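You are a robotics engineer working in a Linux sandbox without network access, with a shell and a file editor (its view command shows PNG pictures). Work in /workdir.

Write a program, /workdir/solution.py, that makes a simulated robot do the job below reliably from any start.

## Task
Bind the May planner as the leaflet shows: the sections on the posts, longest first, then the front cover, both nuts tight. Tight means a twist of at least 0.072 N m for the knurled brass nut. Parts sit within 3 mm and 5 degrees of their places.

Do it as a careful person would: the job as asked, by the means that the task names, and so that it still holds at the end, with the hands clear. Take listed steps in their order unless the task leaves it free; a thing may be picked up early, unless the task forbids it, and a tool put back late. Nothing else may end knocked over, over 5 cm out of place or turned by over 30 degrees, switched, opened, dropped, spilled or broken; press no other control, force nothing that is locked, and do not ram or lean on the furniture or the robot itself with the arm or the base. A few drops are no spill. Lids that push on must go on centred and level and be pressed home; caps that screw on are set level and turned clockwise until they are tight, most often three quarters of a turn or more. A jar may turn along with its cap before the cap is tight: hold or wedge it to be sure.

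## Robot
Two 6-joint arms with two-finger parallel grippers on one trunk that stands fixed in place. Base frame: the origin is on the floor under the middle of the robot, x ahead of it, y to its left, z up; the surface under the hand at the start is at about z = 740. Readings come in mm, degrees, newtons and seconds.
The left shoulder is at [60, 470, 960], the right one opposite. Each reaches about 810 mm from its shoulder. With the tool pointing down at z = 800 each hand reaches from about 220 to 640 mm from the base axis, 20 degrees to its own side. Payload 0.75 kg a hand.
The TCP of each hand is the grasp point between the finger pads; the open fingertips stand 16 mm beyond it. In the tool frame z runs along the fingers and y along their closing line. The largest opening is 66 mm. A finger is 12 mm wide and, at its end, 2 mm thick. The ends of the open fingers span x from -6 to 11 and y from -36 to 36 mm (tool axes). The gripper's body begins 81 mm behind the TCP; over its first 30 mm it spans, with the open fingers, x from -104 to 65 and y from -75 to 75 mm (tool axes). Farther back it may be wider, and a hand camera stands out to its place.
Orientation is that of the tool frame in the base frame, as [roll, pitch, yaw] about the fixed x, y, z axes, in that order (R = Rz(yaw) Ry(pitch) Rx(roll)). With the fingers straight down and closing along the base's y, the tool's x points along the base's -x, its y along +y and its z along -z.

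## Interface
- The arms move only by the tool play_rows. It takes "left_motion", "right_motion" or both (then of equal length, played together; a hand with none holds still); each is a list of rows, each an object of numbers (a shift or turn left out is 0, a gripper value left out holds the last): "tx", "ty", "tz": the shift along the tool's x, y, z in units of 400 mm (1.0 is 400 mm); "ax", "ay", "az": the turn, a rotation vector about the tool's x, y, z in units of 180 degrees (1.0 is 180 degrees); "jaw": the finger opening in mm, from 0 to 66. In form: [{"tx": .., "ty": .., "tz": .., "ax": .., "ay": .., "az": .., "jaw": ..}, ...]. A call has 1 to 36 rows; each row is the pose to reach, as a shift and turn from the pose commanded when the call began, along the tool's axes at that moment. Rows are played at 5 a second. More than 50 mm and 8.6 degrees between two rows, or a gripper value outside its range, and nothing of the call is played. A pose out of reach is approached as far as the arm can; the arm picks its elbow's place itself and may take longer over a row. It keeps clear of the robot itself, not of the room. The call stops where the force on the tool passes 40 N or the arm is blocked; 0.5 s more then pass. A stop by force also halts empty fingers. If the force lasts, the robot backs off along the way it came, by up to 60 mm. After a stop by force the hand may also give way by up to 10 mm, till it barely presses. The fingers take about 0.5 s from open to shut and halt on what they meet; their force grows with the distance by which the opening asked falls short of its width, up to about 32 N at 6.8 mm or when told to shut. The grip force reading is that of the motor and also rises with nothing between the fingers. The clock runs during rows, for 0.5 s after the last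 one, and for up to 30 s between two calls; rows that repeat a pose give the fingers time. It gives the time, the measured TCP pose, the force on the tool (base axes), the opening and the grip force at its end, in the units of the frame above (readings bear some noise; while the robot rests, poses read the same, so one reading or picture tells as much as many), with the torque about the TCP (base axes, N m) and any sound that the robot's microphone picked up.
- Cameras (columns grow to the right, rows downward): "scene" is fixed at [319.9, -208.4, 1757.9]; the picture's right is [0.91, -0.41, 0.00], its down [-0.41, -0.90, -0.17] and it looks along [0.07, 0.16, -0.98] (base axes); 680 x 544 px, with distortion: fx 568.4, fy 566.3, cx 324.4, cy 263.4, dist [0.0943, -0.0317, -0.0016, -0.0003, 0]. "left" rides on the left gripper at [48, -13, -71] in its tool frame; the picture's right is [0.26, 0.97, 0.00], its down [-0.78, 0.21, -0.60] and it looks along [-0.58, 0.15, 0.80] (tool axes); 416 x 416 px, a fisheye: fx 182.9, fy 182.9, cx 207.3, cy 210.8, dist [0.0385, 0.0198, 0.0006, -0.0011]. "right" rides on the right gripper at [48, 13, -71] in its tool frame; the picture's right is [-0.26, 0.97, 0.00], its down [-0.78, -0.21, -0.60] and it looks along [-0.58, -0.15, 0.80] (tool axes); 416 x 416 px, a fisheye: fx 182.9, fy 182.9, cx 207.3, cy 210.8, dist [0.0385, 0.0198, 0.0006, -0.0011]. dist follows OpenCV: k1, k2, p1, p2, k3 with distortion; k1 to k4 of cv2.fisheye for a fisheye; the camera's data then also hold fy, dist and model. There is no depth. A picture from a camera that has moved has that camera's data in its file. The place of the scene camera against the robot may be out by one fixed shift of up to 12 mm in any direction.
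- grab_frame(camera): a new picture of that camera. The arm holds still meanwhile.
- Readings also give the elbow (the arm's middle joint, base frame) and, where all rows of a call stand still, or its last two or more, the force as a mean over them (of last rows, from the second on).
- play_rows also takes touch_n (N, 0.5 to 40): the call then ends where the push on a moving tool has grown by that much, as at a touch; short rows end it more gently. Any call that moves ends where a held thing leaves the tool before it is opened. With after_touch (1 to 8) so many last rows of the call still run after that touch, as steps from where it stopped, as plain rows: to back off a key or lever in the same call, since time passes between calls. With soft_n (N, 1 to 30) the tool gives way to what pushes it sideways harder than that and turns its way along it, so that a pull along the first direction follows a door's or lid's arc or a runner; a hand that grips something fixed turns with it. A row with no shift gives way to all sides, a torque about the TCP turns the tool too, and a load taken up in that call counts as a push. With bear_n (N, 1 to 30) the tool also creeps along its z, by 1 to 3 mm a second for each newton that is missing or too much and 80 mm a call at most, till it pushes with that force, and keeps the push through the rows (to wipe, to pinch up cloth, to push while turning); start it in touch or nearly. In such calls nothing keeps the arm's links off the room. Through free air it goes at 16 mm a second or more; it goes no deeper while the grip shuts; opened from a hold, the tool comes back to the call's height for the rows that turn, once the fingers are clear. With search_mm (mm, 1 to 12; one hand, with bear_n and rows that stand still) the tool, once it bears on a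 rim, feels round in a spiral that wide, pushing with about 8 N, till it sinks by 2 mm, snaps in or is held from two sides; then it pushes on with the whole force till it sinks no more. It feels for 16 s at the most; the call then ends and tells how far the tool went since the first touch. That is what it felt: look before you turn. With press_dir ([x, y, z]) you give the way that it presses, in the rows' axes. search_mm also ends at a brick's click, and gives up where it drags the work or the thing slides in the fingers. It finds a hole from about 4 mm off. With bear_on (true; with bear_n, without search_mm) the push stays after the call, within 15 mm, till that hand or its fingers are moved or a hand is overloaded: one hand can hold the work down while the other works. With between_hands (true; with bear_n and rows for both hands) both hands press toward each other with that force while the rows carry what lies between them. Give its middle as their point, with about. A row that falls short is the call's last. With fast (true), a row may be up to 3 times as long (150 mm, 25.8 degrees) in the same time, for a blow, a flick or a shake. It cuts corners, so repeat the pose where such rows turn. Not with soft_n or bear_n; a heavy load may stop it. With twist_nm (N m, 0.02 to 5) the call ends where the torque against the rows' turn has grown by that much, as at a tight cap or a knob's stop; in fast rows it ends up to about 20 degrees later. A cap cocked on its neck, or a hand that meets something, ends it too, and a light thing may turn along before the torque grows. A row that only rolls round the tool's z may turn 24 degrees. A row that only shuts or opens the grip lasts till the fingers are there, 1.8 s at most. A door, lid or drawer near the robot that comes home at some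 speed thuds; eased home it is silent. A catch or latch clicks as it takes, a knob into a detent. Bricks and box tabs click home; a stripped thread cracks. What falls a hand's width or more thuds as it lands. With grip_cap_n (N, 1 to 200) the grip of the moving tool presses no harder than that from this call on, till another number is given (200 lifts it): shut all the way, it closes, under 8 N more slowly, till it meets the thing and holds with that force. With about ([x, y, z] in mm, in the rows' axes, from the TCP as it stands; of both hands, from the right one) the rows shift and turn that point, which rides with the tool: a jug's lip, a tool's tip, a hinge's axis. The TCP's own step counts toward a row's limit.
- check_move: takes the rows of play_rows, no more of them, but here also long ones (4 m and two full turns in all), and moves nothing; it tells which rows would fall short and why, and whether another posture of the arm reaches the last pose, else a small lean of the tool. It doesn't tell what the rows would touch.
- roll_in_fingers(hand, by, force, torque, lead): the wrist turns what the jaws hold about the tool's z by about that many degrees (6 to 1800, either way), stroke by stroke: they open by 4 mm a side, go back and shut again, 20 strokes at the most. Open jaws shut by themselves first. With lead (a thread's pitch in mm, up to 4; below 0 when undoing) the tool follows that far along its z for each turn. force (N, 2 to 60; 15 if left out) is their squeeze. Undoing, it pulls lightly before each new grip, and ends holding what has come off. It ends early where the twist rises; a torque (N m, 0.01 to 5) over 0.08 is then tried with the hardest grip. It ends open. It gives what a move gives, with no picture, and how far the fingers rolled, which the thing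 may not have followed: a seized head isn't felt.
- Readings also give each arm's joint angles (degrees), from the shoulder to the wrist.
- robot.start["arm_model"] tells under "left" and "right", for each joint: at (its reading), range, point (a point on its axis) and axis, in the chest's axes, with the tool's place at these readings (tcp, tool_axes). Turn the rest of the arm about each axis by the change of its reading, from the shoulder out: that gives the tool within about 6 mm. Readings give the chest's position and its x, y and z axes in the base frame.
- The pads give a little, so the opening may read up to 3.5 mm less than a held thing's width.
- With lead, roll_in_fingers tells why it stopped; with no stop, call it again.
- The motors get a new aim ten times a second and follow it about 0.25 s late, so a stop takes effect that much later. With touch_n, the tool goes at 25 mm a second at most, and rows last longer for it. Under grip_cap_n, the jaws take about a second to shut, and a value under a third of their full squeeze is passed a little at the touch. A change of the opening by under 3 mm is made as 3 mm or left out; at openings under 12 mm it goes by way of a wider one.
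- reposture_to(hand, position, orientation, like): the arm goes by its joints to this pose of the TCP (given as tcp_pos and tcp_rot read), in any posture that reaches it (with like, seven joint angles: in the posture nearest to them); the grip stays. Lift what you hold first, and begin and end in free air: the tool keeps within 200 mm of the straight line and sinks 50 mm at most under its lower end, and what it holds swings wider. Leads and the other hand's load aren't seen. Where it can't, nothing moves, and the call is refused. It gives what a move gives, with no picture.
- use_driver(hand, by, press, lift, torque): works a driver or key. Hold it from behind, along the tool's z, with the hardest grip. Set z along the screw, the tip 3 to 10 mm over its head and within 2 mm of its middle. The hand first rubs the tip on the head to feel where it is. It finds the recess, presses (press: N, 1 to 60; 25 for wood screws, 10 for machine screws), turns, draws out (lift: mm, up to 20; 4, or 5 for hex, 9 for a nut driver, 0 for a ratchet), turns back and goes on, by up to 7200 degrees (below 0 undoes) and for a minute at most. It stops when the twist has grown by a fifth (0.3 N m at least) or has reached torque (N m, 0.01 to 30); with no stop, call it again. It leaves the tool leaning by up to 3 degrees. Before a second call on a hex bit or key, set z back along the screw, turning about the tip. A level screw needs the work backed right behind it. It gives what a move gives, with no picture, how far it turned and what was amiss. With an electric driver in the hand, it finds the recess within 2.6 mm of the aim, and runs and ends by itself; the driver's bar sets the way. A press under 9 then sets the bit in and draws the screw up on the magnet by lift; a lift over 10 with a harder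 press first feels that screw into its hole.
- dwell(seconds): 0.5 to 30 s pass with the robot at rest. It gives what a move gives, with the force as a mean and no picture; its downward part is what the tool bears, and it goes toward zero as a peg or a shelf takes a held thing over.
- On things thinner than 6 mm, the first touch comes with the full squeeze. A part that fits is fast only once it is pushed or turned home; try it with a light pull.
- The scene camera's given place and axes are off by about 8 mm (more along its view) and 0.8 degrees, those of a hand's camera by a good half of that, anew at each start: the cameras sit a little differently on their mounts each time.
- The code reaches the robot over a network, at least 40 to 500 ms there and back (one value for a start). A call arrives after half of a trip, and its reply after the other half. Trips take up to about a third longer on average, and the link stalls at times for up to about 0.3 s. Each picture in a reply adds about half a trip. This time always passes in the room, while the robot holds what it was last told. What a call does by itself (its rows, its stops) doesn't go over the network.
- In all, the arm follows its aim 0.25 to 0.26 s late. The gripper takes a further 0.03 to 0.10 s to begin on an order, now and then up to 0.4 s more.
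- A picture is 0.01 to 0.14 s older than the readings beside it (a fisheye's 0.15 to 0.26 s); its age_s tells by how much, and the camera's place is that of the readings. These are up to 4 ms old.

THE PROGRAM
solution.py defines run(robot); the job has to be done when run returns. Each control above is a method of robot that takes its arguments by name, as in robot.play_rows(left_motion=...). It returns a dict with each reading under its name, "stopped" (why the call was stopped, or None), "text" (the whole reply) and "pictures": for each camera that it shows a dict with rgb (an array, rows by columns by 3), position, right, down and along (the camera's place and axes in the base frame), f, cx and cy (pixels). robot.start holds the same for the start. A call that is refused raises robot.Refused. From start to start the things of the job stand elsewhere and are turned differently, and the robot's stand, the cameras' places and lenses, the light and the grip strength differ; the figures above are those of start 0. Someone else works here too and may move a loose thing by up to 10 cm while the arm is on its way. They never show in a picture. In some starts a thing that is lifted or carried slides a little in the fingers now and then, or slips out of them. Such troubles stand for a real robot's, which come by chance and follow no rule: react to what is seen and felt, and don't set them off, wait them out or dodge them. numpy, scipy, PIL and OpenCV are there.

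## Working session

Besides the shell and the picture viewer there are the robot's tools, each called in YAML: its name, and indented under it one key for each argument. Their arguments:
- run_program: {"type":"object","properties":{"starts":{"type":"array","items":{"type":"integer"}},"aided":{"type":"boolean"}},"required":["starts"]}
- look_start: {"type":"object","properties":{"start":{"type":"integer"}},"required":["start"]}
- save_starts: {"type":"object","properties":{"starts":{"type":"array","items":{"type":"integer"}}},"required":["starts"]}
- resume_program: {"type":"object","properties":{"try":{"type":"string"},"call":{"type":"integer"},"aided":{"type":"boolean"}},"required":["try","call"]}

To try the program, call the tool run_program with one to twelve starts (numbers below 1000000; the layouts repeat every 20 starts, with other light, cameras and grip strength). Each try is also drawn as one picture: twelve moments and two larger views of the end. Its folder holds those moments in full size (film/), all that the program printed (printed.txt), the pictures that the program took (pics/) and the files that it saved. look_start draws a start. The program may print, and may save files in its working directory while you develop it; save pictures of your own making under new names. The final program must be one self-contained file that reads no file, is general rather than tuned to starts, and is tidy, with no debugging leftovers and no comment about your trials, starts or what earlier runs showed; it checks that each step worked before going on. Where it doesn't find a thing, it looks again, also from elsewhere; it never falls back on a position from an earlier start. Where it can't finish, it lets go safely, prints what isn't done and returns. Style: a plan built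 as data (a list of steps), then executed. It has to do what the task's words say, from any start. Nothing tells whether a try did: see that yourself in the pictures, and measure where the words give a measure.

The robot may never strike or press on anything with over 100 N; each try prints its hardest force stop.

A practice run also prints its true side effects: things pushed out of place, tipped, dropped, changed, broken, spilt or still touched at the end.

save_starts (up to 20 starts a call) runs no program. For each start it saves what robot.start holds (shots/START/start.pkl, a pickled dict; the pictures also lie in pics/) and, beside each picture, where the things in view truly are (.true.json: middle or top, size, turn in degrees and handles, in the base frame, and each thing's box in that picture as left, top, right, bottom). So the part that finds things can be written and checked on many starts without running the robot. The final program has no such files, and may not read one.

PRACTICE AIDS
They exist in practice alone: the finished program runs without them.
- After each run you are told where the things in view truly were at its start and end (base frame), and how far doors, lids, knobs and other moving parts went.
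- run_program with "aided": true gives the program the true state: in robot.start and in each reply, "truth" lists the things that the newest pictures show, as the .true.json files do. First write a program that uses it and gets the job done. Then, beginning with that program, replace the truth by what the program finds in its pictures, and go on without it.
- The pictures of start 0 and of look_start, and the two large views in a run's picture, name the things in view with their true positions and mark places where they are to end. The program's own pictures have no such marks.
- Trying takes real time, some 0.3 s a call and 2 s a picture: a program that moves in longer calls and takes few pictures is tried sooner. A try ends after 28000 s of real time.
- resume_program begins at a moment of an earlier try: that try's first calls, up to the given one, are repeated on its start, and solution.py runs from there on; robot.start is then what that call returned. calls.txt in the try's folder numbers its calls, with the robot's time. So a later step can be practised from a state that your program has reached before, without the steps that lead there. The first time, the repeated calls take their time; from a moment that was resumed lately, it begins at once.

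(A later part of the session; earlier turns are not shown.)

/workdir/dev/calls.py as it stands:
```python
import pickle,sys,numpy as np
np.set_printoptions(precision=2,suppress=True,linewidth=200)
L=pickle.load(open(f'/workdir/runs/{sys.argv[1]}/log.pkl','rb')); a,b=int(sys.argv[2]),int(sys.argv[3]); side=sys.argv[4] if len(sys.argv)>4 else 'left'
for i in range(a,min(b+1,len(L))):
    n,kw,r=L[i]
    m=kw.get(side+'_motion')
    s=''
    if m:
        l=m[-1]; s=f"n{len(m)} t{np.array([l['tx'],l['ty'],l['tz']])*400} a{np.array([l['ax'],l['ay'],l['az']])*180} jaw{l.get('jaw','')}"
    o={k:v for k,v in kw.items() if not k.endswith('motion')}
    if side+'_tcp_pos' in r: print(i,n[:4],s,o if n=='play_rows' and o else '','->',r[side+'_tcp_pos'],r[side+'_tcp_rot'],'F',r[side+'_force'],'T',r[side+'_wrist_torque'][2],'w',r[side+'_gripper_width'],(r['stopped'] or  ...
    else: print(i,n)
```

```bash
cd /workdir; awk 'NR%12==1' /tmp/mem.log | head -12; ls runs/021_start1 | grep -v snap; for s in 1 3 6 8 9 11 18; do echo "== $s"; grep -h "tight\|loose\|\] set \|SETB\|SOUND\|bears" runs/021_start$s/dbg.txt | sed 's/ 0\./ ./g; s/-0\./-./g; s/, / /g; s/  */ /g' | cut -c1-700; done
```

```text
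05:58:37 366 29292  0.5 python3.13 13652  0.5 process_api  3920  0.0 ps  n=1
06:04:37 961 123100 2.9 python3.13 122880 2.3 python3.13 122448 2.3 python3.13  n=17
06:10:37 1002 131564 1.9 python3.13 131300 1.7 python3.13 130276 1.7 python3.13  n=17
06:16:37 984 137552 1.6 python3.13 136768 1.6 python3.13 135936 1.6 python3.13  n=15
06:22:38 1025 144132 1.5 python3.13 143624 1.4 python3.13 141792 1.4 python3.13  n=15
06:28:38 1024 147760 1.4 python3.13 147744 1.4 python3.13 146632 1.4 python3.13  n=15
06:34:39 849 152136 1.2 python3.13 151440 1.3 python3.13 150592 1.2 python3.13  n=11
06:40:39 470 155256 1.9 python3.13 29292  0.5 python3.13 15988  0.5 process_api  n=4
calls.txt
dbg.txt
film
film.png
log.pkl
pics
printed.txt
solution.py
== 1
[410/80] step screw the first nut tight
[446/88] set 2.643044573223662 2.643044573223662
[560/88] tight [ .05 -.01 .03 .02 .02 .01 .04] [ . .06 .02 .03 .02 .02 .03 .05 .01 .04 .01 . .01 .02 .01 .02 -. . .07 .01 .03 -.02 .03 .07 .07 .05 .06 .05 .04 .07 .06 .06 .1
[566/88] step screw the second nut tight
[603/96] set 3.2971290780302027 3.2971290780302027
[643/96] SETBACK the fingers don't settle round the nut
[658/100] bears .26110935
[696/100] SETBACK the fingers don't settle round the nut
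[709/104] bears .28954947
[823/104] SETBACK stopped in row 1 (left hand): the held thing left the tool; the commanded pose is now the measured one
[839/108] bears .25376987
[869/108] tight [ . -.01 .04 -. .06 -.01 .01] [ .04 -.04 . .04 .13 .08 .12] [14.8 14.5 14.2 14.2 14.2 14.5 14.8]
== 3
[146/32] SETBACK stopped in row 5 (right hand): the held thing left the tool; the commanded pose is now the measured one
[440/98] step screw the first nut tight
[472/104] set 1.7062677022874055 1.7062677022874055
[563/104] tight [-.01 .01 .03 .05 .08 -. .03] [ .01 . .02 -.02 . .01 .02 .03 .04 . .02 .02 .01 . .04 .06 .04 .02 -.03 .04 .02 .07 .05 .12 .07 .07 .06 .07 .11 .12 .1 .09 .12
[569/104] step screw the second nut tight
[601/112] set 1.6694874618111513 1.6694874618111513
[720/112] tight [ .02 -.01 .02 .06 .01 .01 .06] [ .06 -.02 .05 .01 .06 .03 -. .01 .04 . .06 .04 .05 .06 . -.01 .04 .02 .01 .03 .05 .05 .02 .09 .06 .05 .07 .09 .1 .1 .1 .13 .18
== 6
[399/76] step screw the first nut tight
[413/79] SETBACK the fingers didn't reach the board beside the nut
[455/87] set 2.0749676370320387 2.0749676370320387
[572/87] tight [0.02 . .01 .04 .04 .04 .04] [ .08 .01 .01 .02 .02 .02 .01 -. -.02 .05 .02 .04 .02 .05 .03 .03 .03 -.02 -. .03 .05 .04 .06 .05 .06 .02 .04 .08 .05 .06 .08 .04 .08
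[578/87] step screw the second nut tight
[618/95] set 1.9131753099885032 1.9131753099885032
[720/95] tight [0.05 .04 .01 .04 .01 .02 .07] [-. .03 .02 . -.01 .04 -. -.01 -. . .05 .01 -. -. .01 .01 .01 . -.03 .05 .04 .02 .01 .01 .05 .01 .05 .06 .09 .12 .09 .2 .12] [14.7 14.7 14.7 14.7 14.7 14.7 14.7 14.7 14.7 14.4 14.4 14.4 14.4 14.4 14.4 14.4 14.1 14.1 14.1 14.1 14.1 14.1 14.1 14.1 14.1 14.1 14.1 14.1 14.1 14.1 14.1 14.4 14.4]
== 8
[406/82] step screw the first nut tight
[443/88] set 2.049872475370094 2.049872475370094
[525/88] tight [-.01 .03 .04 .01 .02 .05 .06] [ .03 .01 .02 .02 .02 -. .04 -.01 .04 -. .04 -. .05 .05 .06 .01 .01 .05 .05 .05 .09 .05 .05 .06 .11 .13 .2 .14] [14.6 14.6 14.6 14.6 14.6 14.4 14.4 14.4 14.3 14.3 14.3 14.3 14.1 14.1 14.1 14.1 14.1 14.1 14.1 14.1 14.1 14.1 14.1 14.1 14.1 14.1 14.1 14.1]
[532/88] step screw the second nut tight
[570/96] set 2.1627216088893135 2.1627216088893135
[683/96] tight [ . .01 .03 .01 .02 .02 -.01] [ .03 -.01 .03 .04 .01 -.02 .03 .08 .03 -. -.02 .02 .05 .05 .08 .05 .08 .06 .07 .05 .12 .18 .16 .14] [14.7 14.7 14.6 14.6 14.6 14.6 14.6 14.6 14.6 14.6 14.4 14.4 14.3 14.3 14.1 14.1 14.1 14.1 14.1 14.1 14.1 14.1 14.1 14.1]
== 9
[453/93] step screw the first nut tight
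[492/101] set 2.087916904479485 2.087916904479485
[621/101] tight [0.04 .05 .01 .03 .03 .01 .06] [ .02 .02 -.01 .03 .04 -.04 .02 .02 .04 .02 .06 .03 .04 .01 .05 .01 .07 .05 .05 .07 .09 .09 .08 .1 .12 .12 .14 .18] [14.6 14.6 14.6 14.6 14.6 14.6 14.6 14.6 14.6 14.6 14.6 14.6 14.6 14.6 14.6 14.4 14.4 14.4 14.4 14.4 14.4 14.4 14.4 14.4 14.4 14.4 14.4 14.4]
[628/101] step screw the second nut tight
[666/109] set 1.693618606654141 1.693618606654141
[803/109] loose [0.06 .05 .03 .02 .01 .04 .04] [-.03 . .01 .01 -.01 -.01 -. .01 .02 .03 .01 .01 -.01 . .02 .01 -.01 -. . .01 -. -. .01 .01 . -. .01 .02 -. -.03 -. -.01 -.01
[821/109] SETBACK the fingers missed the nut on its post
[836/113] bears -.19307968
[836/113] SETBACK the nut has come off its post
[855/121] SETBACK no loose nut is to be seen
[874/129] SETBACK no loose nut is to be seen
[893/137] SETBACK no loose nut is to be seen
[912/145] SETBACK no loose nut is to be seen
== 11
[168/35] SETBACK the orange section doesn't lie on the stack
[219/44] SETBACK the orange section doesn't lie on the stack
[506/97] step screw the first nut tight
[537/103] set 2.160123413168158 2.160123413168158
[644/103] tight [ .02 .01 .02 .05 -.01 -.02 .06] [ .06 .02 .03 .01 .03 .03 .02 .05 -.01 .01 .02 . .05 .03 .02 .01 .03 .05 .05 .04 .02 .03 .03 .04 .05 .03 .03 .05 .09 .05 .09 .07 .07
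[650/103] step screw the second nut tight
[689/110] set 2.1443798000604914 2.1443798000604914
[781/110] tight [ .05 .04 .05 .04 -.03 .05 .04] [-. .01 .02 .01 -.02 -.02 -. .01 .04 .01 .02 .02 .03 -.01 -. .03 .04 .06 .02 .06 .05 .05 .03 .05 .08 .13 .15 .11 .16] [14.8 14.8 14.8 14.8 14.8 14.8 14.8 14.8 14.8 14.4 14.4 14.4 14.4 14.4 14.0 14.0 14.0 14.0 14.0 14.0 14.0 14.0 14.0 14.0 14.0 14.0 14.0 14.0 14.0]
== 18
[438/80] step screw the first nut tight
[471/86] set 2.7033182016994886 2.7033182016994886
[567/86] tight [ .01 -.01 .03 .03 .02 .07 .02] [ .03 .09 .03 -.01 -.03 .06 . . .02 .05 .03 .06 .04 .04 .03 .09 .03 .04 .05 .05 .07 .15 .09 .04 .1 .07 .11 .1 .08 .05 .07 -.02 .04
[573/86] step screw the second nut tight
[607/94] set 1.9522495621571352 1.9522495621571352
[694/94] tight [ .02 .08 .03 -.01 .03 .04 .03] [-. .01 . -.04 .06 -.03 .01 -. .03 .03 -. .01 .04 -.02 -.02 -.04 .02 .03 . . -.01 . . .06 .01 .07 .07 .09 .08 .14 .09 .15 .2 ] [14.8 14.8 14.8 14.8 14.8 14.8 14.8 14.8 14.8 14.8 14.8 14.8 14.8 14.8 14.8 14.5 14.5 14.2 14.2 14.2 14.2 14.2 14.2 14.2 14.2 14.2 14.2 14.2 14.2 14.2 14.2 14.2 14.2]
```

```bash
cd /workdir && sed -n '/^\[666/,/^\[821/p' runs/021_start9/dbg.txt | cut -c1-200 | grep -v "  low"; python dev/calls.py 021_start9 664 722 | cut -c1-170 | sed 's/jaw //; s/play //'
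```

```text
[666/109] set 1.693618606654141 1.693618606654141
[670/109]   centre [ 0.7 -4.5  0.7] [ 1.2 -0.3 -0.6]
[671/109]   centre [-1.4  0.9 -1. ] [-0.1 -0.6 -0.9]
[672/109]   centre [ 0.2  0.1 -0.2] [ 0.2 -1.1 -0.7]
[674/109] stroke 449.217814508507 14.4 0.022912106481573984 [-2.9  2.   0.6] [70.28 11.96 51.61]
[677/109]   centre [ 1.1 -2.2  0.1] [ 1.3 -2.1  0.1]
[678/109]   centre [-0.9 -0.   0.2] [-0.3 -0.1 -0.7]
[680/109] stroke 719.217814508507 14.4 0.052968180301041196 [ 1.2 -1.6  0.4] [69.76 12.29 51.4 ]
[683/109]   centre [ 0.1  1.4 -0.4] [ 0.2 -0.3 -1.3]
[685/109] stroke 989.217814508507 14.4 0.06370515234981718 [-2.5  0.6 -0.3] [68.55 11.95 51.9 ]
[688/109]   centre [-0.  -0.4 -0.5] [ 2.3 -3.   0.3]
[690/109] stroke 1259.217814508507 14.4 0.04395019822958567 [-2.   0.4  0.3] [68.56 12.45 52.3 ]
[693/109]   centre [-0.2  0.5  1.3] [-1.2  1.   0. ]
[695/109] stroke 1529.217814508507 14.4 0.04177163312802956 [ 0.  -1.2 -0.2] [69.51 12.11 53.11]
[698/109]   centre [-0.3 -0.8  2.3] [ 1.9 -1.1  0. ]
[699/109]   centre [ 0.6 -1.5  1.8] [ 2.2 -1.9 -0.9]
[700/109]   centre [-0.5 -0.6  1.9] [ 0.5 -0.6 -0.1]
[702/109] stroke 1799.217814508507 14.4 0.03263398167130384 [-2.9  0.8  1. ] [69.19 12.41 53.71]
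[705/109]   centre [ 2.  -1.3  3.4] [ 1.  -2.  -0.4]
[706/109]   centre [0.1 0.5 2.7] [-0.5  1.6  0. ]
[707/109]   centre [0.9 0.1 1.8] [ 2.  -1.5  0.5]
[708/109]   centre [0.1 0.9 3.5] [-1.9  2.3 -0.5]
[709/109]   centre [ 1.3 -0.5  3.4] [ 1.5 -1.5 -0.6]
[710/109]   centre [0.3 0.5 3.5] [-2.   1.8  0.9]
[711/109]   centre [ 1.3 -0.7  2.5] [ 1.6 -1.4  1.2]
[712/109]   centre [0.1 1.1 0.1] [-1.7  1.   0.6]
[713/109]   centre [0.  0.9 0.1] [-0.5 -0.2 -1.3]
[715/109] stroke 2069.217814508507 14.4 0.030767409843096283 [-0.6  0.1 -2.5] [70.99 13.22 54.41]
[718/109]   centre [-1.1 -1.4  0.8] [ 2.5 -2.4 -0.6]
[719/109]   centre [-1.6 -1.   0.2] [ 2.2 -2.9 -1. ]
[720/109]   centre [-0.3  0.3  0.3] [ 0.8 -0.7 -0.9]
[803/109] loose [0.06 0.05 0.03 0.02 0.01 0.04 0.04] [-0.03  0.    0.01  0.01 -0.01 -0.01 -0.    0.01  0.02  0.03  0.01  0.01 -0.01  0.    0.02  0.01 -0.01 -0.    0.    0.01 -0.   -0.    0.01  0.01  0
  0.01 -0.03 -0.    0.01 -0.    0.03 -0.    0.03 -0.01  0.01 -0.07 -0.02 -0.02  0.02  0.01  0.02 -0.    0.01  0.04 -0.    0.02  0.02 -0.   -0.01 -0.   -0.   -0.02 -0.03  0.01 -0.   -0.03 -0.04  0.03
 -0.02  0.02  0.03 -0.01  0.01  0.01  0.04  0.04  0.01] [14.7, 14.7, 14.7, 14.7, 14.7, 14.7, 14.7, 14.7, 14.7, 14.6, 14.6, 14.6, 14.6, 14.6, 14.6, 14.6, 14.6, 14.2, 14.2, 14.2, 14.2, 14.2, 14.2, 14.2,
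[806/109]   centre [-5.6 -4.6  2.4] [ 0.5 -1.1 -1.2]
[807/109]   centre [-6.4 -3.4  2.3] [-2.2  2.8 -0.2]
[808/109]   centre [-5.9 -3.9  2.6] [-3.8  2.9 -0.6]
[809/109]   centre [-4.6 -5.2  2.9] [-0.8  1.   1.2]
[810/109]   centre [-4.4 -5.3  0.6] [-0.7  0.4  1.2]
[811/109]   centre [-5.2 -4.2  0.5] [ 1.  -1.5  0.4]
[812/109]   centre [-1.6 -1.5  0.5] [ 0.9  0.4 -1. ]
[813/109]   centre [-0.1  0.5  0.8] [-1.1  1.2 -0.6]
[821/109] SETBACK the fingers missed the nut on its post
664 n3 t[0.17 0.43 1.5 ] a[-0.12  0.04 -0.01]  -> [467.7, 83.9, 815.8] [-179.9, 1.2, -179.7] F [-1.0, 1.4, 5.1] T 0.03 w 15.0 
665 n3 t[0.26 0.38 1.5 ] a[-0.1   0.06 -0.01]  -> [467.7, 83.9, 815.8] [-180.0, 1.2, -179.7] F [-1.2, 1.5, 1.9] T -0.01 w 15.0 
666 n3 t[0.26 0.37 1.5 ] a[-0.1   0.06 -0.01]  -> [467.8, 83.8, 815.7] [-180.0, 1.2, -179.7] F [0.7, -1.2, 8.1] T 0.01 w 15.0 
667 n10 t[0. 0. 0.] a[ -0.     0.   179.22]  -> [464.7, 83.9, 815.0] [-179.5, -0.9, 1.1] F [-6.1, 4.9, 5.9] T 0.06 w 14.4 
668 n2 t[  2.2    1.93 -11.  ] a[-0.79  0.8  -0.02]  -> [464.6, 84.0, 815.1] [-179.5, -0.8, 0.7] F [-4.6, 3.6, -2.0] T 0.08 w 14.4 
669 n6 t[0. 0. 0.] a[0. 0. 0.] jaw30.0  -> [466.3, 82.9, 815.2] [-179.8, -1.3, 0.7] F [-0.1, -0.4, -0.2] T 0.01 w 30.4 
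670 n15 t[0. 0. 0.] a[ 0.    0.   89.98]  -> [467.2, 81.6, 816.6] [-178.5, 0.0, -89.7] F [1.2, -0.3, -0.6] T -0.03 w 30.4 
671 n4 t[-3.32  0.46 -0.03] a[-0.13 -0.95  0.04]  -> [465.2, 86.6, 814.9] [-178.9, 1.3, -89.7] F [-0.1, -0.6, -0.9] T -0.02 w 30.4 
672 n2 t[ 0.67 -1.05  0.02] a[ 0.3   0.19 -0.01]  -> [466.7, 85.9, 815.7] [-178.6, 1.1, -89.5] F [0.2, -1.1, -0.7] T 0.03 w 30.4 
673 n6 t[0. 0. 0.] a[0. 0. 0.] jaw0.0 {'grip_cap_n': 15} -> [465.6, 85.9, 816.1] [-178.9, 1.1, -89.4] F [-0.7, 1.5, -0.8] T 0.0 w 14.6 
674 n15 t[0. 0. 0.] a[  0.     0.   -90.02]  -> [464.6, 84.3, 816.0] [-179.1, -1.2, 0.8] F [-2.9, 2.0, 0.6] T 0.02 w 14.4 
675 n2 t[ 0.22  0.18 -1.05] a[-0.08  0.08 -0.  ]  -> [464.6, 84.3, 816.0] [-179.1, -1.2, 0.8] F [-1.0, 1.0, 1.1] T 0.04 w 14.4 
676 n6 t[0. 0. 0.] a[0. 0. 0.] jaw30.0  -> [466.0, 84.0, 815.6] [-179.2, -1.6, 0.8] F [-0.7, -1.2, 0.2] T 0.01 w 30.4 
677 n15 t[0. 0. 0.] a[-0.   -0.   90.45]  -> [467.5, 84.2, 816.0] [-178.2, 0.6, -90.0] F [1.3, -2.1, 0.1] T -0.02 w 30.4 
678 n3 t[-1.64  0.78 -0.01] a[-0.22 -0.47  0.02]  -> [465.7, 86.2, 816.1] [-178.8, 1.2, -90.0] F [-0.3, -0.1, -0.7] T -0.02 w 30.4 
679 n6 t[0. 0. 0.] a[0. 0. 0.] jaw0.0 {'grip_cap_n': 15} -> [464.7, 86.6, 816.3] [-179.0, 1.4, -90.0] F [-2.0, 0.9, 0.1] T 0.0 w 14.4 
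680 n15 t[0. 0. 0.] a[  0.     0.   -90.52]  -> [464.1, 84.6, 815.8] [-179.0, -1.1, 0.7] F [1.2, -1.6, 0.4] T 0.05 w 14.4 
681 n2 t[ 0.01  0.01 -0.06] a[-0.  0. -0.]  -> [464.1, 84.6, 815.8] [-179.0, -1.1, 0.7] F [0.9, -2.6, 0.1] T 0.04 w 14.4 
682 n6 t[0. 0. 0.] a[0. 0. 0.] jaw30.0  -> [465.5, 86.2, 816.0] [-179.0, -1.1, 0.7] F [0.6, 0.4, -1.1] T 0.08 w 30.4 
683 n15 t[0. 0. 0.] a[-0.   -0.   90.08]  -> [466.1, 87.9, 815.5] [-178.7, 1.4, -89.5] F [0.2, -0.3, -1.3] T -0.02 w 30.4 
684 n6 t[0. 0. 0.] a[0. 0. 0.] jaw0.0 {'grip_cap_n': 15} -> [465.0, 87.2, 816.0] [-178.8, 1.5, -89.6] F [-0.4, -0.8, -0.1] T 0.03 w 14.4 
685 n15 t[0. 0. 0.] a[  0.     0.   -90.04]  -> [462.9, 84.2, 816.3] [-178.8, -1.1, 0.8] F [-2.5, 0.6, -0.3] T 0.06 w 14.4 
686 n2 t[ 0.12  0.09 -0.56] a[-0.04  0.04 -0.  ]  -> [462.8, 84.3, 816.5] [-178.8, -1.1, 0.8] F [-1.4, 1.1, -0.1] T 0.03 w 14.4 
687 n6 t[0. 0. 0.] a[0. 0. 0.] jaw30.0  -> [463.7, 85.8, 817.4] [-178.6, -1.0, 0.8] F [-2.3, 2.3, 0.3] T 0.06 w 30.4 
688 n15 t[0. 0. 0.] a[-0.   -0.   90.46]  -> [464.8, 85.8, 815.4] [-178.6, 1.2, -90.2] F [2.3, -3.0, 0.3] T -0.02 w 30.4 
689 n6 t[0. 0. 0.] a[0. 0. 0.] jaw0.0 {'grip_cap_n': 15} -> [464.3, 86.6, 815.2] [-178.8, 1.3, -90.1] F [1.6, -2.0, 0.0] T 0.01 w 14.4 
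690 n15 t[0. 0. 0.] a[  0.     0.   -90.53]  -> [462.9, 84.7, 816.7] [-178.8, -1.1, 0.7] F [-2.0, 0.4, 0.3] T 0.04 w 14.4 
691 n2 t[ 0.25  0.19 -1.2 ] a[-0.09  0.09 -0.  ]  -> [464.1, 84.7, 816.5] [-179.0, -1.3, 0.8] F [-0.8, -1.1, -2.3] T -0.01 w 14.6 
692 n6 t[0. 0. 0.] a[0. 0. 0.] jaw30.0  -> [464.5, 86.3, 817.3] [-178.6, -1.3, 0.6] F [-0.1, 0.8, -0.9] T 0.01 w 30.4 
693 n15 t[0. 0. 0.] a[-0.   -0.   90.32]  -> [464.7, 87.1, 817.2] [-178.8, 1.5, -90.1] F [-1.2, 1.0, 0.0] T -0.04 w 30.4 
694 n6 t[0. 0. 0.] a[0. 0. 0.] jaw0.0 {'grip_cap_n': 15} -> [465.1, 86.8, 817.4] [-178.8, 1.3, -90.1] F [-0.2, 1.4, 0.4] T -0.05 w 14.4 
695 n15 t[0. 0. 0.] a[  0.     0.   -90.61]  -> [463.8, 84.4, 817.5] [-179.0, -1.3, 1.1] F [0.0, -1.2, -0.2] T 0.04 w 14.4 
696 n2 t[ 0.17  0.13 -0.83] a[-0.06  0.06 -0.  ]  -> [463.5, 84.5, 817.5] [-179.0, -1.2, 1.0] F [-0.7, -0.7, -0.5] T 0.02 w 14.4 
697 n6 t[0. 0. 0.] a[0. 0. 0.] jaw30.0  -> [464.5, 86.5, 817.9] [-178.5, -1.3, 0.9] F [-2.0, 1.3, -1.2] T 0.01 w 30.4 
698 n15 t[0. 0. 0.] a[-0.   -0.   90.65]  -> [465.5, 85.6, 818.2] [-178.6, 1.1, -90.1] F [1.9, -1.1, 0.0] T -0.02 w 30.4 
699 n2 t[-0.48  0.62  2.97] a[-0.22 -0.21  0.01]  -> [466.3, 85.0, 817.7] [-178.4, 0.9, -90.1] F [2.2, -1.9, -0.9] T -0.03 w 30.4 
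700 n2 t[ 0.39 -0.51 -2.45] a[ 0.18  0.18 -0.01]  -> [465.3, 85.8, 817.8] [-178.7, 1.2, -90.0] F [0.5, -0.6, -0.1] T -0.02 w 30.4 
701 n6 t[0. 0. 0.] a[0. 0. 0.] jaw0.0 {'grip_cap_n': 15} -> [464.6, 85.9, 818.3] [-178.7, 1.3, -89.8] F [-2.1, 0.7, 0.7] T 0.0 w 14.4 
702 n15 t[0. 0. 0.] a[ -0.     0.   -90.17]  -> [463.5, 84.7, 818.1] [-178.9, -1.2, 0.4] F [-2.9, 0.8, 1.0] T 0.03 w 14.4 
703 n2 t[ 0.2   0.16 -0.97] a[-0.07  0.07 -0.  ]  -> [463.0, 84.9, 818.3] [-178.8, -1.1, 0.4] F [-2.3, 1.4, 0.9] T 0.03 w 14.4 
704 n6 t[0. 0. 0.] a[0. 0. 0.] jaw30.0  -> [466.3, 84.6, 818.3] [-179.1, -1.7, 0.4] F [2.5, -2.3, 0.2] T 0.01 w 30.4 
705 n15 t[0. 0. 0.] a[-0.   -0.   90.07]  -> [467.3, 85.5, 819.3] [-178.2, 0.9, -90.0] F [1.0, -2.0, -0.4] T -0.01 w 30.4 
706 n2 t[-0.48  0.62  2.97] a[-0.22 -0.21  0.01]  -> [465.6, 87.2, 818.6] [-178.7, 1.3, -90.0] F [-0.5, 1.6, 0.0] T -0.03 w 30.4 
707 n2 t[-0.49  0.62  2.97] a[-0.22 -0.21  0.01]  -> [466.3, 86.8, 817.7] [-178.4, 1.1, -89.9] F [2.0, -1.5, 0.5] T 0.0 w 30.4 
708 n2 t[ 1.07 -1.38 -6.83] a[ 0.5   0.49 -0.02]  -> [465.6, 87.5, 819.4] [-178.8, 1.4, -89.7] F [-1.9, 2.3, -0.5] T -0.03 w 30.4 
709 n2 t[-0.48  0.62  2.97] a[-0.22 -0.21  0.01]  -> [466.7, 86.2, 819.3] [-178.4, 1.0, -89.7] F [1.5, -1.5, -0.6] T -0.03 w 30.4 
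710 n2 t[-0.48  0.62  2.97] a[-0.22 -0.21  0.01]  -> [465.8, 87.1, 819.4] [-178.7, 1.4, -89.7] F [-2.0, 1.8, 0.9] T 0.0 w 30.4 
711 n2 t[-0.49  0.62  2.97] a[-0.22 -0.21  0.01]  -> [466.7, 86.0, 818.4] [-178.4, 1.0, -89.7] F [1.6, -1.4, 1.2] T -0.01 w 30.4 
712 n2 t[-0.49  0.62  2.98] a[-0.22 -0.21  0.01]  -> [465.6, 87.7, 816.0] [-178.7, 1.4, -89.8] F [-1.7, 1.0, 0.6] T 0.03 w 30.4 
713 n2 t[ 1.51 -1.96 -9.75] a[ 0.71  0.7  -0.03]  -> [465.5, 87.5, 816.0] [-178.8, 1.4, -89.7] F [-0.5, -0.2, -1.3] T 0.03 w 30.4 
714 n6 t[0. 0. 0.] a[0. 0. 0.] jaw0.0 {'grip_cap_n': 15} -> [465.0, 87.0, 816.1] [-178.8, 1.2, -89.7] F [0.8, -1.1, 2.4] T -0.01 w 14.4 
715 n15 t[0. 0. 0.] a[ -0.     0.   -90.26]  -> [465.3, 85.5, 818.8] [-178.9, -1.2, 0.8] F [-0.6, 0.1, -2.5] T 0.03 w 14.4 
716 n2 t[-0.03 -0.02  0.12] a[ 0.01 -0.01  0.  ]  -> [465.3, 85.5, 818.8] [-178.9, -1.2, 0.8] F [-0.6, 0.1, -1.2] T 0.02 w 14.4 
717 n6 t[0. 0. 0.] a[0. 0. 0.] jaw30.0  -> [465.5, 85.6, 819.0] [-178.9, -1.2, 0.8] F [-0.7, 0.6, -0.8] T 0.08 w 30.4 
718 n15 t[0. 0. 0.] a[-0.  -0.  90.3]  -> [466.1, 86.1, 816.7] [-178.4, 1.1, -89.9] F [2.5, -2.4, -0.6] T 0.0 w 30.4 
719 n2 t[-1.05 -0.81  0.01] a[ 0.23 -0.3   0.01]  -> [465.6, 86.5, 816.1] [-178.5, 1.1, -89.9] F [2.2, -2.9, -1.0] T -0.05 w 30.4 
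720 n3 t[-0.75 -1.2   0.02] a[ 0.34 -0.21  0.01]  -> [466.8, 87.7, 816.2] [-178.2, 1.5, -89.8] F [0.8, -0.7, -0.9] T -0.03 w 30.4 
721 n3 t[0. 0. 0.] a[ 0.  -0.   1.5]  -> [466.1, 88.4, 816.4] [-178.5, 1.7, -90.6] F [-0.1, -1.1, 0.2] T 0.06 w 30.4 
722 n3 t[0. 0. 0.] a[ 0.  -0.   1.5]  -> [467.0, 89.3, 816.6] [-178.3, 2.0, -92.4] F [0.0, -0.5, -0.1] T 0.05 w 30.4 
```

```bash
cd /workdir && wc -l src/*.py && cat src/00_head.py src/10_geom.py src/20_view.py
```

```text
   63 src/00_head.py
   77 src/10_geom.py
  252 src/20_view.py
  219 src/30_arm.py
  161 src/40_board.py
  149 src/50_parts.py
  520 src/60_job.py
   38 src/90_run.py
 1479 total
import cv2
import numpy as np
from scipy.spatial import ConvexHull
from scipy.spatial.transform import Rotation

# The robot
JOINTS = [0, 1, 3, 4, 5, 6]
FRICTION = np.radians([0.25, 0.6, 0.3, 0.15, 0.1, 0.2])
SAG = np.radians([0, 0.9, 0.5, 0, 0.1, 0])
MOST_SAG = np.radians(3)
WRIST = 200
MOST_ROWS, REST_ROWS, ROW_TURN, ROW_ROLL = 36, 3, 6.0, 20.0
FREE_PACE, CARRY_PACE, NEAR_PACE, FINE_PACE = 28.0, 18.0, 5.0, 1.5
OPEN, HARDEST_GRIP, TOUCH = 66, 200, 4
ATTEMPTS = 6
LENS_CIRCLE = 0.505
EDGE_NOISE = 0.35
FINGER_TIP = (3.4, 0, 16.3)
FINGER_OUTLINE = (  # from, to (y outward from the pad), the share that is used, the free side
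    ((8.21, -0.04, 16.25), (-1.45, -0.04, 16.25), (0.25, 0.75), (0, 0, 1)),
    ((-1.45, -0.04, 16.25), (-25.91, 6.78, -50.76), (0.05, 0.9), (-1, 0, 0)),
    ((8.21, 2.09, 16.25), (16.99, 21.16, -27.48), (0.06, 0.75), (1, 1, 0)))
FINGER_SOLIDS = (
    [(8.2, 0, 16.3), (-1.5, 0, 16.3), (8.2, 2.1, 16.3), (-1.5, 2.1, 16.3), (18, 5.5, -35), (18, 24, -35),
     (-27, 6.5, -53), (-27, 26, -53), (18, 7, -75), (18, 27, -75), (-20, 7, -75), (-20, 27, -75)],
    [(18, 6, -33), (18, 27, -33), (24, 6, -38), (24, 27, -38), (26, 6, -46), (26, 27, -46),
     (24, 6, -53), (24, 27, -53), (18, 6, -58), (18, 27, -58)])
PALM_SOLID = [(x, y, z) for x in (-104, 15) for y in (-75, 75) for z in (-70, -100)]

# The binding board, in its own frame: the origin is the middle of its top
TABLE_HEIGHT = 740
BOARD_SIZE = (330, 740, 9)
CRADLE_X, CRADLE_HALF_WIDTH, CRADLE_ENDS, CRADLE_TOP = 50, 35.8, (84, 108.3), 15
BACK_BOARD_LENGTH = 200
STACK_TOP, POST_TOP = 46, 53
POSTS = np.array([(68, 86, POST_TOP), (68, 12, POST_TOP)])

# The planner's parts; a leaf's frame lies on its top, in the middle of its punched end
LEAF_WIDTH = 55
HOLES, HOLE_RADIUS = ((18, -14), (18, -88)), 3
BETWEEN_HOLES = np.r_[np.mean(HOLES, 0), 0]
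LEAF_REST, MOST_DROOP = 9, 16
NUT_RADIUS, NUT_RIM, NUT_HEIGHT = 8, 7.05, 12
COVER = "front cover"
LEAVES = (  # name, length, thickness
    ("blue section", 196, 4), ("purple section", 184, 4), ("orange section", 172, 4),
    ("yellow section", 160, 4), ("green section", 148, 4), ("red section", 136, 4),
    ("pink section", 124, 4), (COVER, 112, 3))

# How the job is done
LEAF_STATION, NUT_STATION = (395, -40), (395, 75)
SURVEY = (375, 175, 25)  # distance from the middle, height, lean
SEARCH = ((0, 375, 175), (0, 180, 150), (-90, 300, 130), (90, 300, 130), (0, 460, 150))
SLIDE_LEAN, SLIDE_SQUEEZE = 22, 30
LEAF_LEAN, LEAF_GRIP, LEAF_FORCE, TIP_BELOW = 18, 60, 18, 0.5
WIGGLES = (2, 3, 4, 5, 6, 6, 6, 6)
NUT_SEARCH = ((-50, 40), (-50, -60), (-50, 150), (-120, 40), (-50, 260), (-50, -140), (110, 120))
NUT_OPENING, NUT_FORCE, RUNNING_FORCE = 30, 21, 15
NUT_AXIS = np.array([2, 0, FINGER_TIP[2]])  # where a held nut's axis passes between the fingertips
TURNING_HEIGHT = STACK_TOP + 5.5
STROKE, THREAD_TURN, MOST_TURN = 270, 2000, 4000
SLIP_TWIST, AMPLE_TWIST = 0.085, 0.13
CARRY_HEIGHT = 90


# ---------------------------------------------------------------- geometry

X, Y, Z = np.eye(3)


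def unit(v):
    return v / np.maximum(np.linalg.norm(v, axis=-1, keepdims=True), 1e-12)


def pose(shift=(0, 0, 0), turn=(0, 0, 0)):
    """A 4 x 4 pose from a shift and a rotation vector in degrees."""
    T = np.eye(4)
    T[:3, :3] = Rotation.from_rotvec(np.asarray(turn, float), degrees=True).as_matrix()
    T[:3, 3] = shift
    return T


def frame(origin, x, y, z):
    """The pose nearest to the given origin and axes."""
    u, _, vt = np.linalg.svd(np.column_stack([x, y, z]))
    T = pose(origin)
    T[:3, :3] = u @ vt
    return T


def inv(T):
    I = np.eye(4)
    I[:3, :3] = T[:3, :3].T
    I[:3, 3] = -T[:3, :3].T @ T[:3, 3]
    return I


def apply(T, points):
    return np.asarray(points, float) @ T[:3, :3].T + T[:3, 3]


def raised(T, height):
    return pose(height * Z) @ T


def turn_of(T):
    return Rotation.from_matrix(T[:3, :3]).as_rotvec(degrees=True)


def six(T):
    """Shift and rotation vector of a pose as one vector."""
    return np.r_[T[:3, 3], turn_of(T)]


def between(A, B, share):
    T = A @ pose(turn=share * turn_of(inv(A) @ B))
    T[:3, 3] = A[:3, 3] + share * (B[:3, 3] - A[:3, 3])
    return T


def heading(T):
    return np.degrees(np.arctan2(T[1, 0] - T[0, 1], T[0, 0] + T[1, 1]))


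def tilt(T):
    return np.degrees(np.arccos(np.clip(abs(T[2, 2]), 0, 1)))


def wrap(angle, period=360.0):
    return (angle + period / 2) % period - period / 2


def spread(*sigmas):
    """A covariance from standard deviations."""
    return np.diag(np.square(np.array(sigmas, float)))


def lattice(*spans):
    """All shifts on a grid; each span is (half width, step) along one axis."""
    return np.stack(np.meshgrid(*[np.arange(-half, half + 0.01, step) for half, step in spans]), -1).reshape(-1, 3)


# ---------------------------------------------------------------- pictures

def greenness(rgb):
    return (rgb[..., 1] - rgb[..., 0]) / (rgb[..., 1] + rgb[..., 0] + 10)


def yellowness(rgb):
    return (rgb[..., 0] + rgb[..., 1] - 2 * rgb[..., 2]) / (rgb.sum(-1) + 30)


class Edges:
    """Sample points on a body's outline.

    Each has its place, the way along the edge, the way toward the brighter side and the
    height of the wall that drops from it (0 where only the outline can be seen). The channel
    tells what brighter means: lighter, or more like wood or brass, which shadows don't mimic.
    """

    def __init__(self, point=(), along=(), bright=(), wall=(), channel="light"):
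        self.point, self.along, self.bright = (np.reshape(a, (-1, 3)) for a in (point, along, bright))
        self.wall, self.channel = np.asarray(wall, float), channel

    @staticmethod
    def line(a, b, bright, wall=0.0, step=3.0):
        a, b = np.asarray(a, float), np.asarray(b, float)
        n = max(2, int(np.linalg.norm(b - a) / step))
        point = a + ((np.arange(n) + 0.5) / n)[:, None] * (b - a)
        return Edges(point, np.tile(unit(b - a), (n, 1)), np.tile(bright, (n, 1)), np.full(n, wall))

    @staticmethod
    def rectangle(x0, x1, y0, y1, z=0.0, wall=0.0, step=3.0, sign=1):
        m = 1.5
        return (Edges.line((x0, y0 + m, z), (x0, y1 - m, z), sign * X, wall, step)
                + Edges.line((x1, y0 + m, z), (x1, y1 - m, z), -sign * X, wall, step)
                + Edges.line((x0 + m, y0, z), (x1 - m, y0, z), sign * Y, wall, step)
                + Edges.line((x0 + m, y1, z), (x1 - m, y1, z), -sign * Y, wall, step))

    @staticmethod
    def circle(centre, radius, sign, wall=0.0, count=12):
        angle = (np.arange(count) + 0.5) * 2 * np.pi / count
        out = np.column_stack([np.cos(angle), np.sin(angle), 0 * angle])
        return Edges(centre + radius * out, np.cross(Z, out), -sign * out, np.full(count, wall))

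    def __add__(self, other):
        return Edges(*(np.concatenate([getattr(self, k), getattr(other, k)])
                       for k in ("point", "along", "bright", "wall")), self.channel)

    def __getitem__(self, pick):
        return Edges(self.point[pick], self.along[pick], self.bright[pick], self.wall[pick], self.channel)

    def __len__(self):
        return len(self.wall)

    def moved(self, T):
        R = T[:3, :3].T
        return Edges(apply(T, self.point), self.along @ R, self.bright @ R, self.wall, self.channel)


class Box:
    """A solid that hides what lies behind it."""

    def __init__(self, low, high, T=None):
        self.low, self.high = np.asarray(low, float), np.asarray(high, float)
        self.T = np.eye(4) if T is None else T

    def moved(self, T):
        return Box(self.low, self.high, T @ self.T)

    def hides(self, eye, points, margin):
        I = inv(self.T)
        eye = apply(I, eye)
        ray = apply(I, points) - eye
        ray[abs(ray) < 1e-9] = 1e-9
        grow = np.array([margin, margin, 0])
        a, b = (self.low - grow - eye) / ray, (self.high + grow - eye) / ray
        enter, leave = np.minimum(a, b).max(-1), np.maximum(a, b).min(-1)
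        return (enter < leave) & (leave > 0) & ((1 - enter) * np.linalg.norm(ray, axis=-1) > 0.5)


class Fit:
    """A body's pose in the camera's frame, with the evidence for it."""

    def __init__(self, T, cov, used, seen, rms):
        self.T, self.cov, self.used, self.seen, self.rms = T, cov, used, seen, rms
        self.share = used / max(seen, 1)
        self.sigma = np.sqrt(np.diag(cov))


class View:
    """One picture of a hand's fisheye camera."""

    def __init__(self, picture):
        self.rgb = np.asarray(picture["rgb"], np.float32)
        self.focal = np.array([picture["f"], picture["fy"]], float)
        self.centre = np.array([picture["cx"], picture["cy"]], float)
        self.dist = np.asarray(picture["dist"], float)
        self.read = frame(picture["position"], picture["right"], picture["down"], picture["along"])
        smooth = cv2.GaussianBlur(self.rgb, (0, 0), 0.6)
        self.channels = {"light": smooth.max(2), "wood": smooth[..., 0] - 0.9 * smooth[..., 2] + 40,
                         "brass": smooth @ np.float32((1, 1, -2)) + 20}
        height, width = self.rgb.shape[:2]
        v, u = np.mgrid[:height, :width]
        self.lens = ((np.hypot(u - self.centre[0], v - self.centre[1]) < LENS_CIRCLE * width)
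                     & (np.minimum(u, width - 1 - u) > 2) & (np.minimum(v, height - 1 - v) > 2))
        self.free = self.lens.copy()

    def bend(self, theta):
        k, t2 = self.dist, theta * theta
        return theta * (1 + t2 * (k[0] + t2 * (k[1] + t2 * (k[2] + t2 * k[3]))))

    def pixels(self, points):
        r = np.hypot(points[..., 0], points[..., 1])
        scale = self.bend(np.minimum(np.arctan2(r, points[..., 2]), 2.0)) / np.maximum(r, 1e-9)
        return self.centre + self.focal * points[..., :2] * scale[..., None]

    def rays(self, uv):
        m = (np.asarray(uv, float) - self.centre) / self.focal
        r = np.maximum(np.linalg.norm(m, axis=-1), 1e-9)
        table = np.linspace(0, 2, 800)
        theta = np.interp(r, self.bend(table), table)
        return np.concatenate([m * (np.sin(theta) / r)[..., None], np.cos(theta)[..., None]], -1)

    @staticmethod
    def sample(image, uv):
        grid = np.asarray(uv, np.float32).reshape(-1, 2)
        count = len(grid)
        grid = np.concatenate([grid, np.zeros((256 - count % 256, 2), np.float32)]).reshape(-1, 256, 2)
        if image.dtype == bool:
            out = cv2.remap(image.astype(np.uint8), grid, None, cv2.INTER_NEAREST) > 0
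        else:
            out = cv2.remap(image, grid, None, cv2.INTER_CUBIC)
        return out.reshape((-1,) + image.shape[2:])[:count].reshape(np.shape(uv)[:-1] + image.shape[2:])

    def visible(self, points, solids=(), margin=1.5):
        """Which points (camera frame) are in the picture and hidden by no finger or solid."""
        seen = self.sample(self.free, self.pixels(points))
        for solid in solids:
            seen &= ~solid.hides(np.zeros(3), points, margin)
        return seen

    def top_down(self, T, low, high, z, step=1.0):
        """The picture laid on the plane z of a body; rows run along its x, columns along its y."""
        x, y = np.meshgrid(np.arange(low[0], high[0], step), np.arange(low[1], high[1], step), indexing="ij")
        points = np.stack([x, y, np.full_like(x, z)], -1)
        uv = self.pixels(apply(T, points))
        return points, np.maximum(self.sample(self.rgb, uv), 0), self.sample(self.free, uv)

    def across(self, edges):
        """The samples' pixels and the direction from there to the brighter side."""
        uv = self.pixels(edges.point)
        normal = unit(self.pixels(edges.point + 0.1 * edges.along) - uv)[:, ::-1] * [-1, 1]
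        return uv, normal * np.sign(((self.pixels(edges.point + 0.1 * edges.bright) - uv) * normal).sum(1))[:, None]

    def find_edges(self, edges, reach):
        """For each sample (camera frame), the nearest strong edge across it in the picture."""
        uv, normal = self.across(edges)
        tangent = normal[:, ::-1] * [-1, 1]
        offset = np.arange(-reach - 1.5, reach + 1.6, 0.25)
        grid = uv[:, None] + offset[None, :, None] * normal[:, None]
        image = self.channels[edges.channel]
        profile = sum(self.sample(image, grid + s * tangent[:, None]) for s in (-1, 0, 1)) / 3
        rise = profile[:, 8:] - profile[:, :-8]
        level = (profile[:, 8:] + profile[:, :-8]) / 2
        offset = offset[4:-4]
        peak = (rise[:, 1:-1] >= rise[:, :-2]) & (rise[:, 1:-1] > rise[:, 2:])
        peak &= rise[:, 1:-1] > 9 + 0.07 * level[:, 1:-1]
        if reach > 4:
            peak &= self.sample(self.free, grid[:, 5:-5])
        score = peak * np.sqrt(abs(rise[:, 1:-1])) * np.exp(-0.5 * (offset[1:-1] / reach) ** 2)
        k, i = np.arange(len(uv)), score.argmax(1) + 1
        before, top, after = rise[k, i - 1], rise[k, i], rise[k, i + 1]
        shift = offset[i] + 0.125 * (before - after) / np.minimum(before - 2 * top + after, -1e-6)
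        return uv + np.clip(shift, -reach, reach)[:, None] * normal, normal, score.max(1) > 0

    def fit(self, T, edges, doubt, reaches=(8, 5, 3, 2), solids=(), pivot=(0, 0, 0), noise=EDGE_NOISE):
        """Lay a body's edges on the picture.

        T is the guess of its pose in the camera's frame and doubt the covariance of that guess
        (mm, degrees; along the body's axes, about the pivot).
        """
        T = T @ pose(pivot)
        edges = edges.moved(pose(-np.asarray(pivot, float)))
        prior = np.linalg.inv(doubt)
        x, cov, used, seen, rms = np.zeros(6), doubt, 0, 0, np.inf
        for reach in reaches:
            now = T @ pose(x[:3], x[3:])
            shown = edges[self.visible(apply(now, edges.point), solids)]
            if len(shown) < 6:
                used = 0
                break
            eye = inv(now)[:3, 3]
            wall = shown.wall * (((eye - shown.point) * shown.bright).sum(1) < 0)
            shown.point = shown.point - 0.5 * wall[:, None] * Z
            found, normal, hit = self.find_edges(shown.moved(now), reach)

            def miss(v, points=shown.point):
                return ((self.pixels(apply(T @ pose(v[:3], v[3:]), points)) - found) * normal).sum(1)

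            blur = np.hypot(noise, 1.5 * (miss(x, shown.point + 0.5 * wall[:, None] * Z) - miss(x)))
            for _ in range(4):
                r = miss(x)
                J = np.column_stack([(miss(x + 0.01 * e) - r) / 0.01 for e in np.eye(6)])
                width = np.hypot(blur, 0.12 * reach if reach > 2 else 0)
                w = hit / width ** 2 / (1 + (r / (1.5 * width)) ** 2) ** (1 if reach > 3 else 2)
                H = J.T @ (J * w[:, None]) + prior
                x = x - np.linalg.solve(H, J.T @ (w * r) + prior @ x)
            r, sharp = miss(x), blur < 1.0
            good = hit & sharp & (abs(r) < 2.5 * blur)
            cov, used, seen = np.linalg.inv(H), int(good.sum()), int(sharp.sum())
            rms = float(np.sqrt(np.mean(r[good] ** 2))) if used else np.inf
        return Fit(T @ pose(x[:3], x[3:]) @ pose(-np.asarray(pivot, float)), cov, used, seen, rms)

    def fit_wide(self, T, edges, doubt, solids=(), pivot=(0, 0, 0), tries=60):
        """Like fit, for a rough guess: first the best of many poses around it is picked."""
        random = np.random.default_rng(0)
        pivot = np.asarray(pivot, float)
        thin = edges[::max(1, len(edges) // 250)]
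        ranked = []
        for v in np.vstack([np.zeros(6), 0.8 * random.multivariate_normal(np.zeros(6), doubt, tries)]):
            guess = T @ pose(pivot) @ pose(v[:3], v[3:]) @ pose(-pivot)
            shown = thin.moved(guess)
            shown = shown[self.visible(shown.point, solids)]
            if len(shown) > 6:
                ranked.append((self.find_edges(shown, 5)[2].sum() - 0.3 * len(shown), guess))
        ranked.sort(key=lambda entry: -entry[0])
        fits = [self.fit(guess, edges, doubt, (14, 9, 6, 4, 3, 2, 2), solids, pivot)
                for guess in [T] + [guess for _, guess in ranked[:4]]]
        return max(fits, key=lambda f: f.used * f.share)

    def best_shift(self, T, edges, shifts):
        """T, moved by that one of the shifts (body axes) at which the edges show most contrast."""
        uv = self.pixels(apply(T, edges.point + shifts[:, None]))
        across = 2 * self.across(edges.moved(T))[1]
        image = self.channels[edges.channel]
        bright, dark = self.sample(image, uv + across), self.sample(image, uv - across)
        contrast = np.clip((bright - dark) / (bright + dark + 20), -0.2, 0.4)
        return T @ pose(shifts[(contrast * self.sample(self.free, uv)).sum(1).argmax()])

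    def mask_hand(self, tool, jaw):
        """Mark what the fingers and the gripper's body hide; tool is its pose in the camera's frame."""
        hidden = np.zeros(self.lens.shape, np.uint8)
        solids = [np.array(part) * (1, side, 1) + (0, side * jaw / 2, 0)
                  for side in (-1, 1) for part in FINGER_SOLIDS] + [np.array(PALM_SOLID)]
        share = np.linspace(0, 1, 12)[:, None]
        for corners in solids:
            for face in ConvexHull(corners).simplices:
                a, b, c = corners[face]
                rim = np.vstack([a + share * (b - a), b + share * (c - b), c + share * (a - c)])
                cv2.fillPoly(hidden, [np.round(self.pixels(apply(tool, rim))).astype(np.int32)], 1)
        self.free = self.lens & (cv2.dilate(hidden, np.ones((3, 3)), iterations=3) == 0)
```

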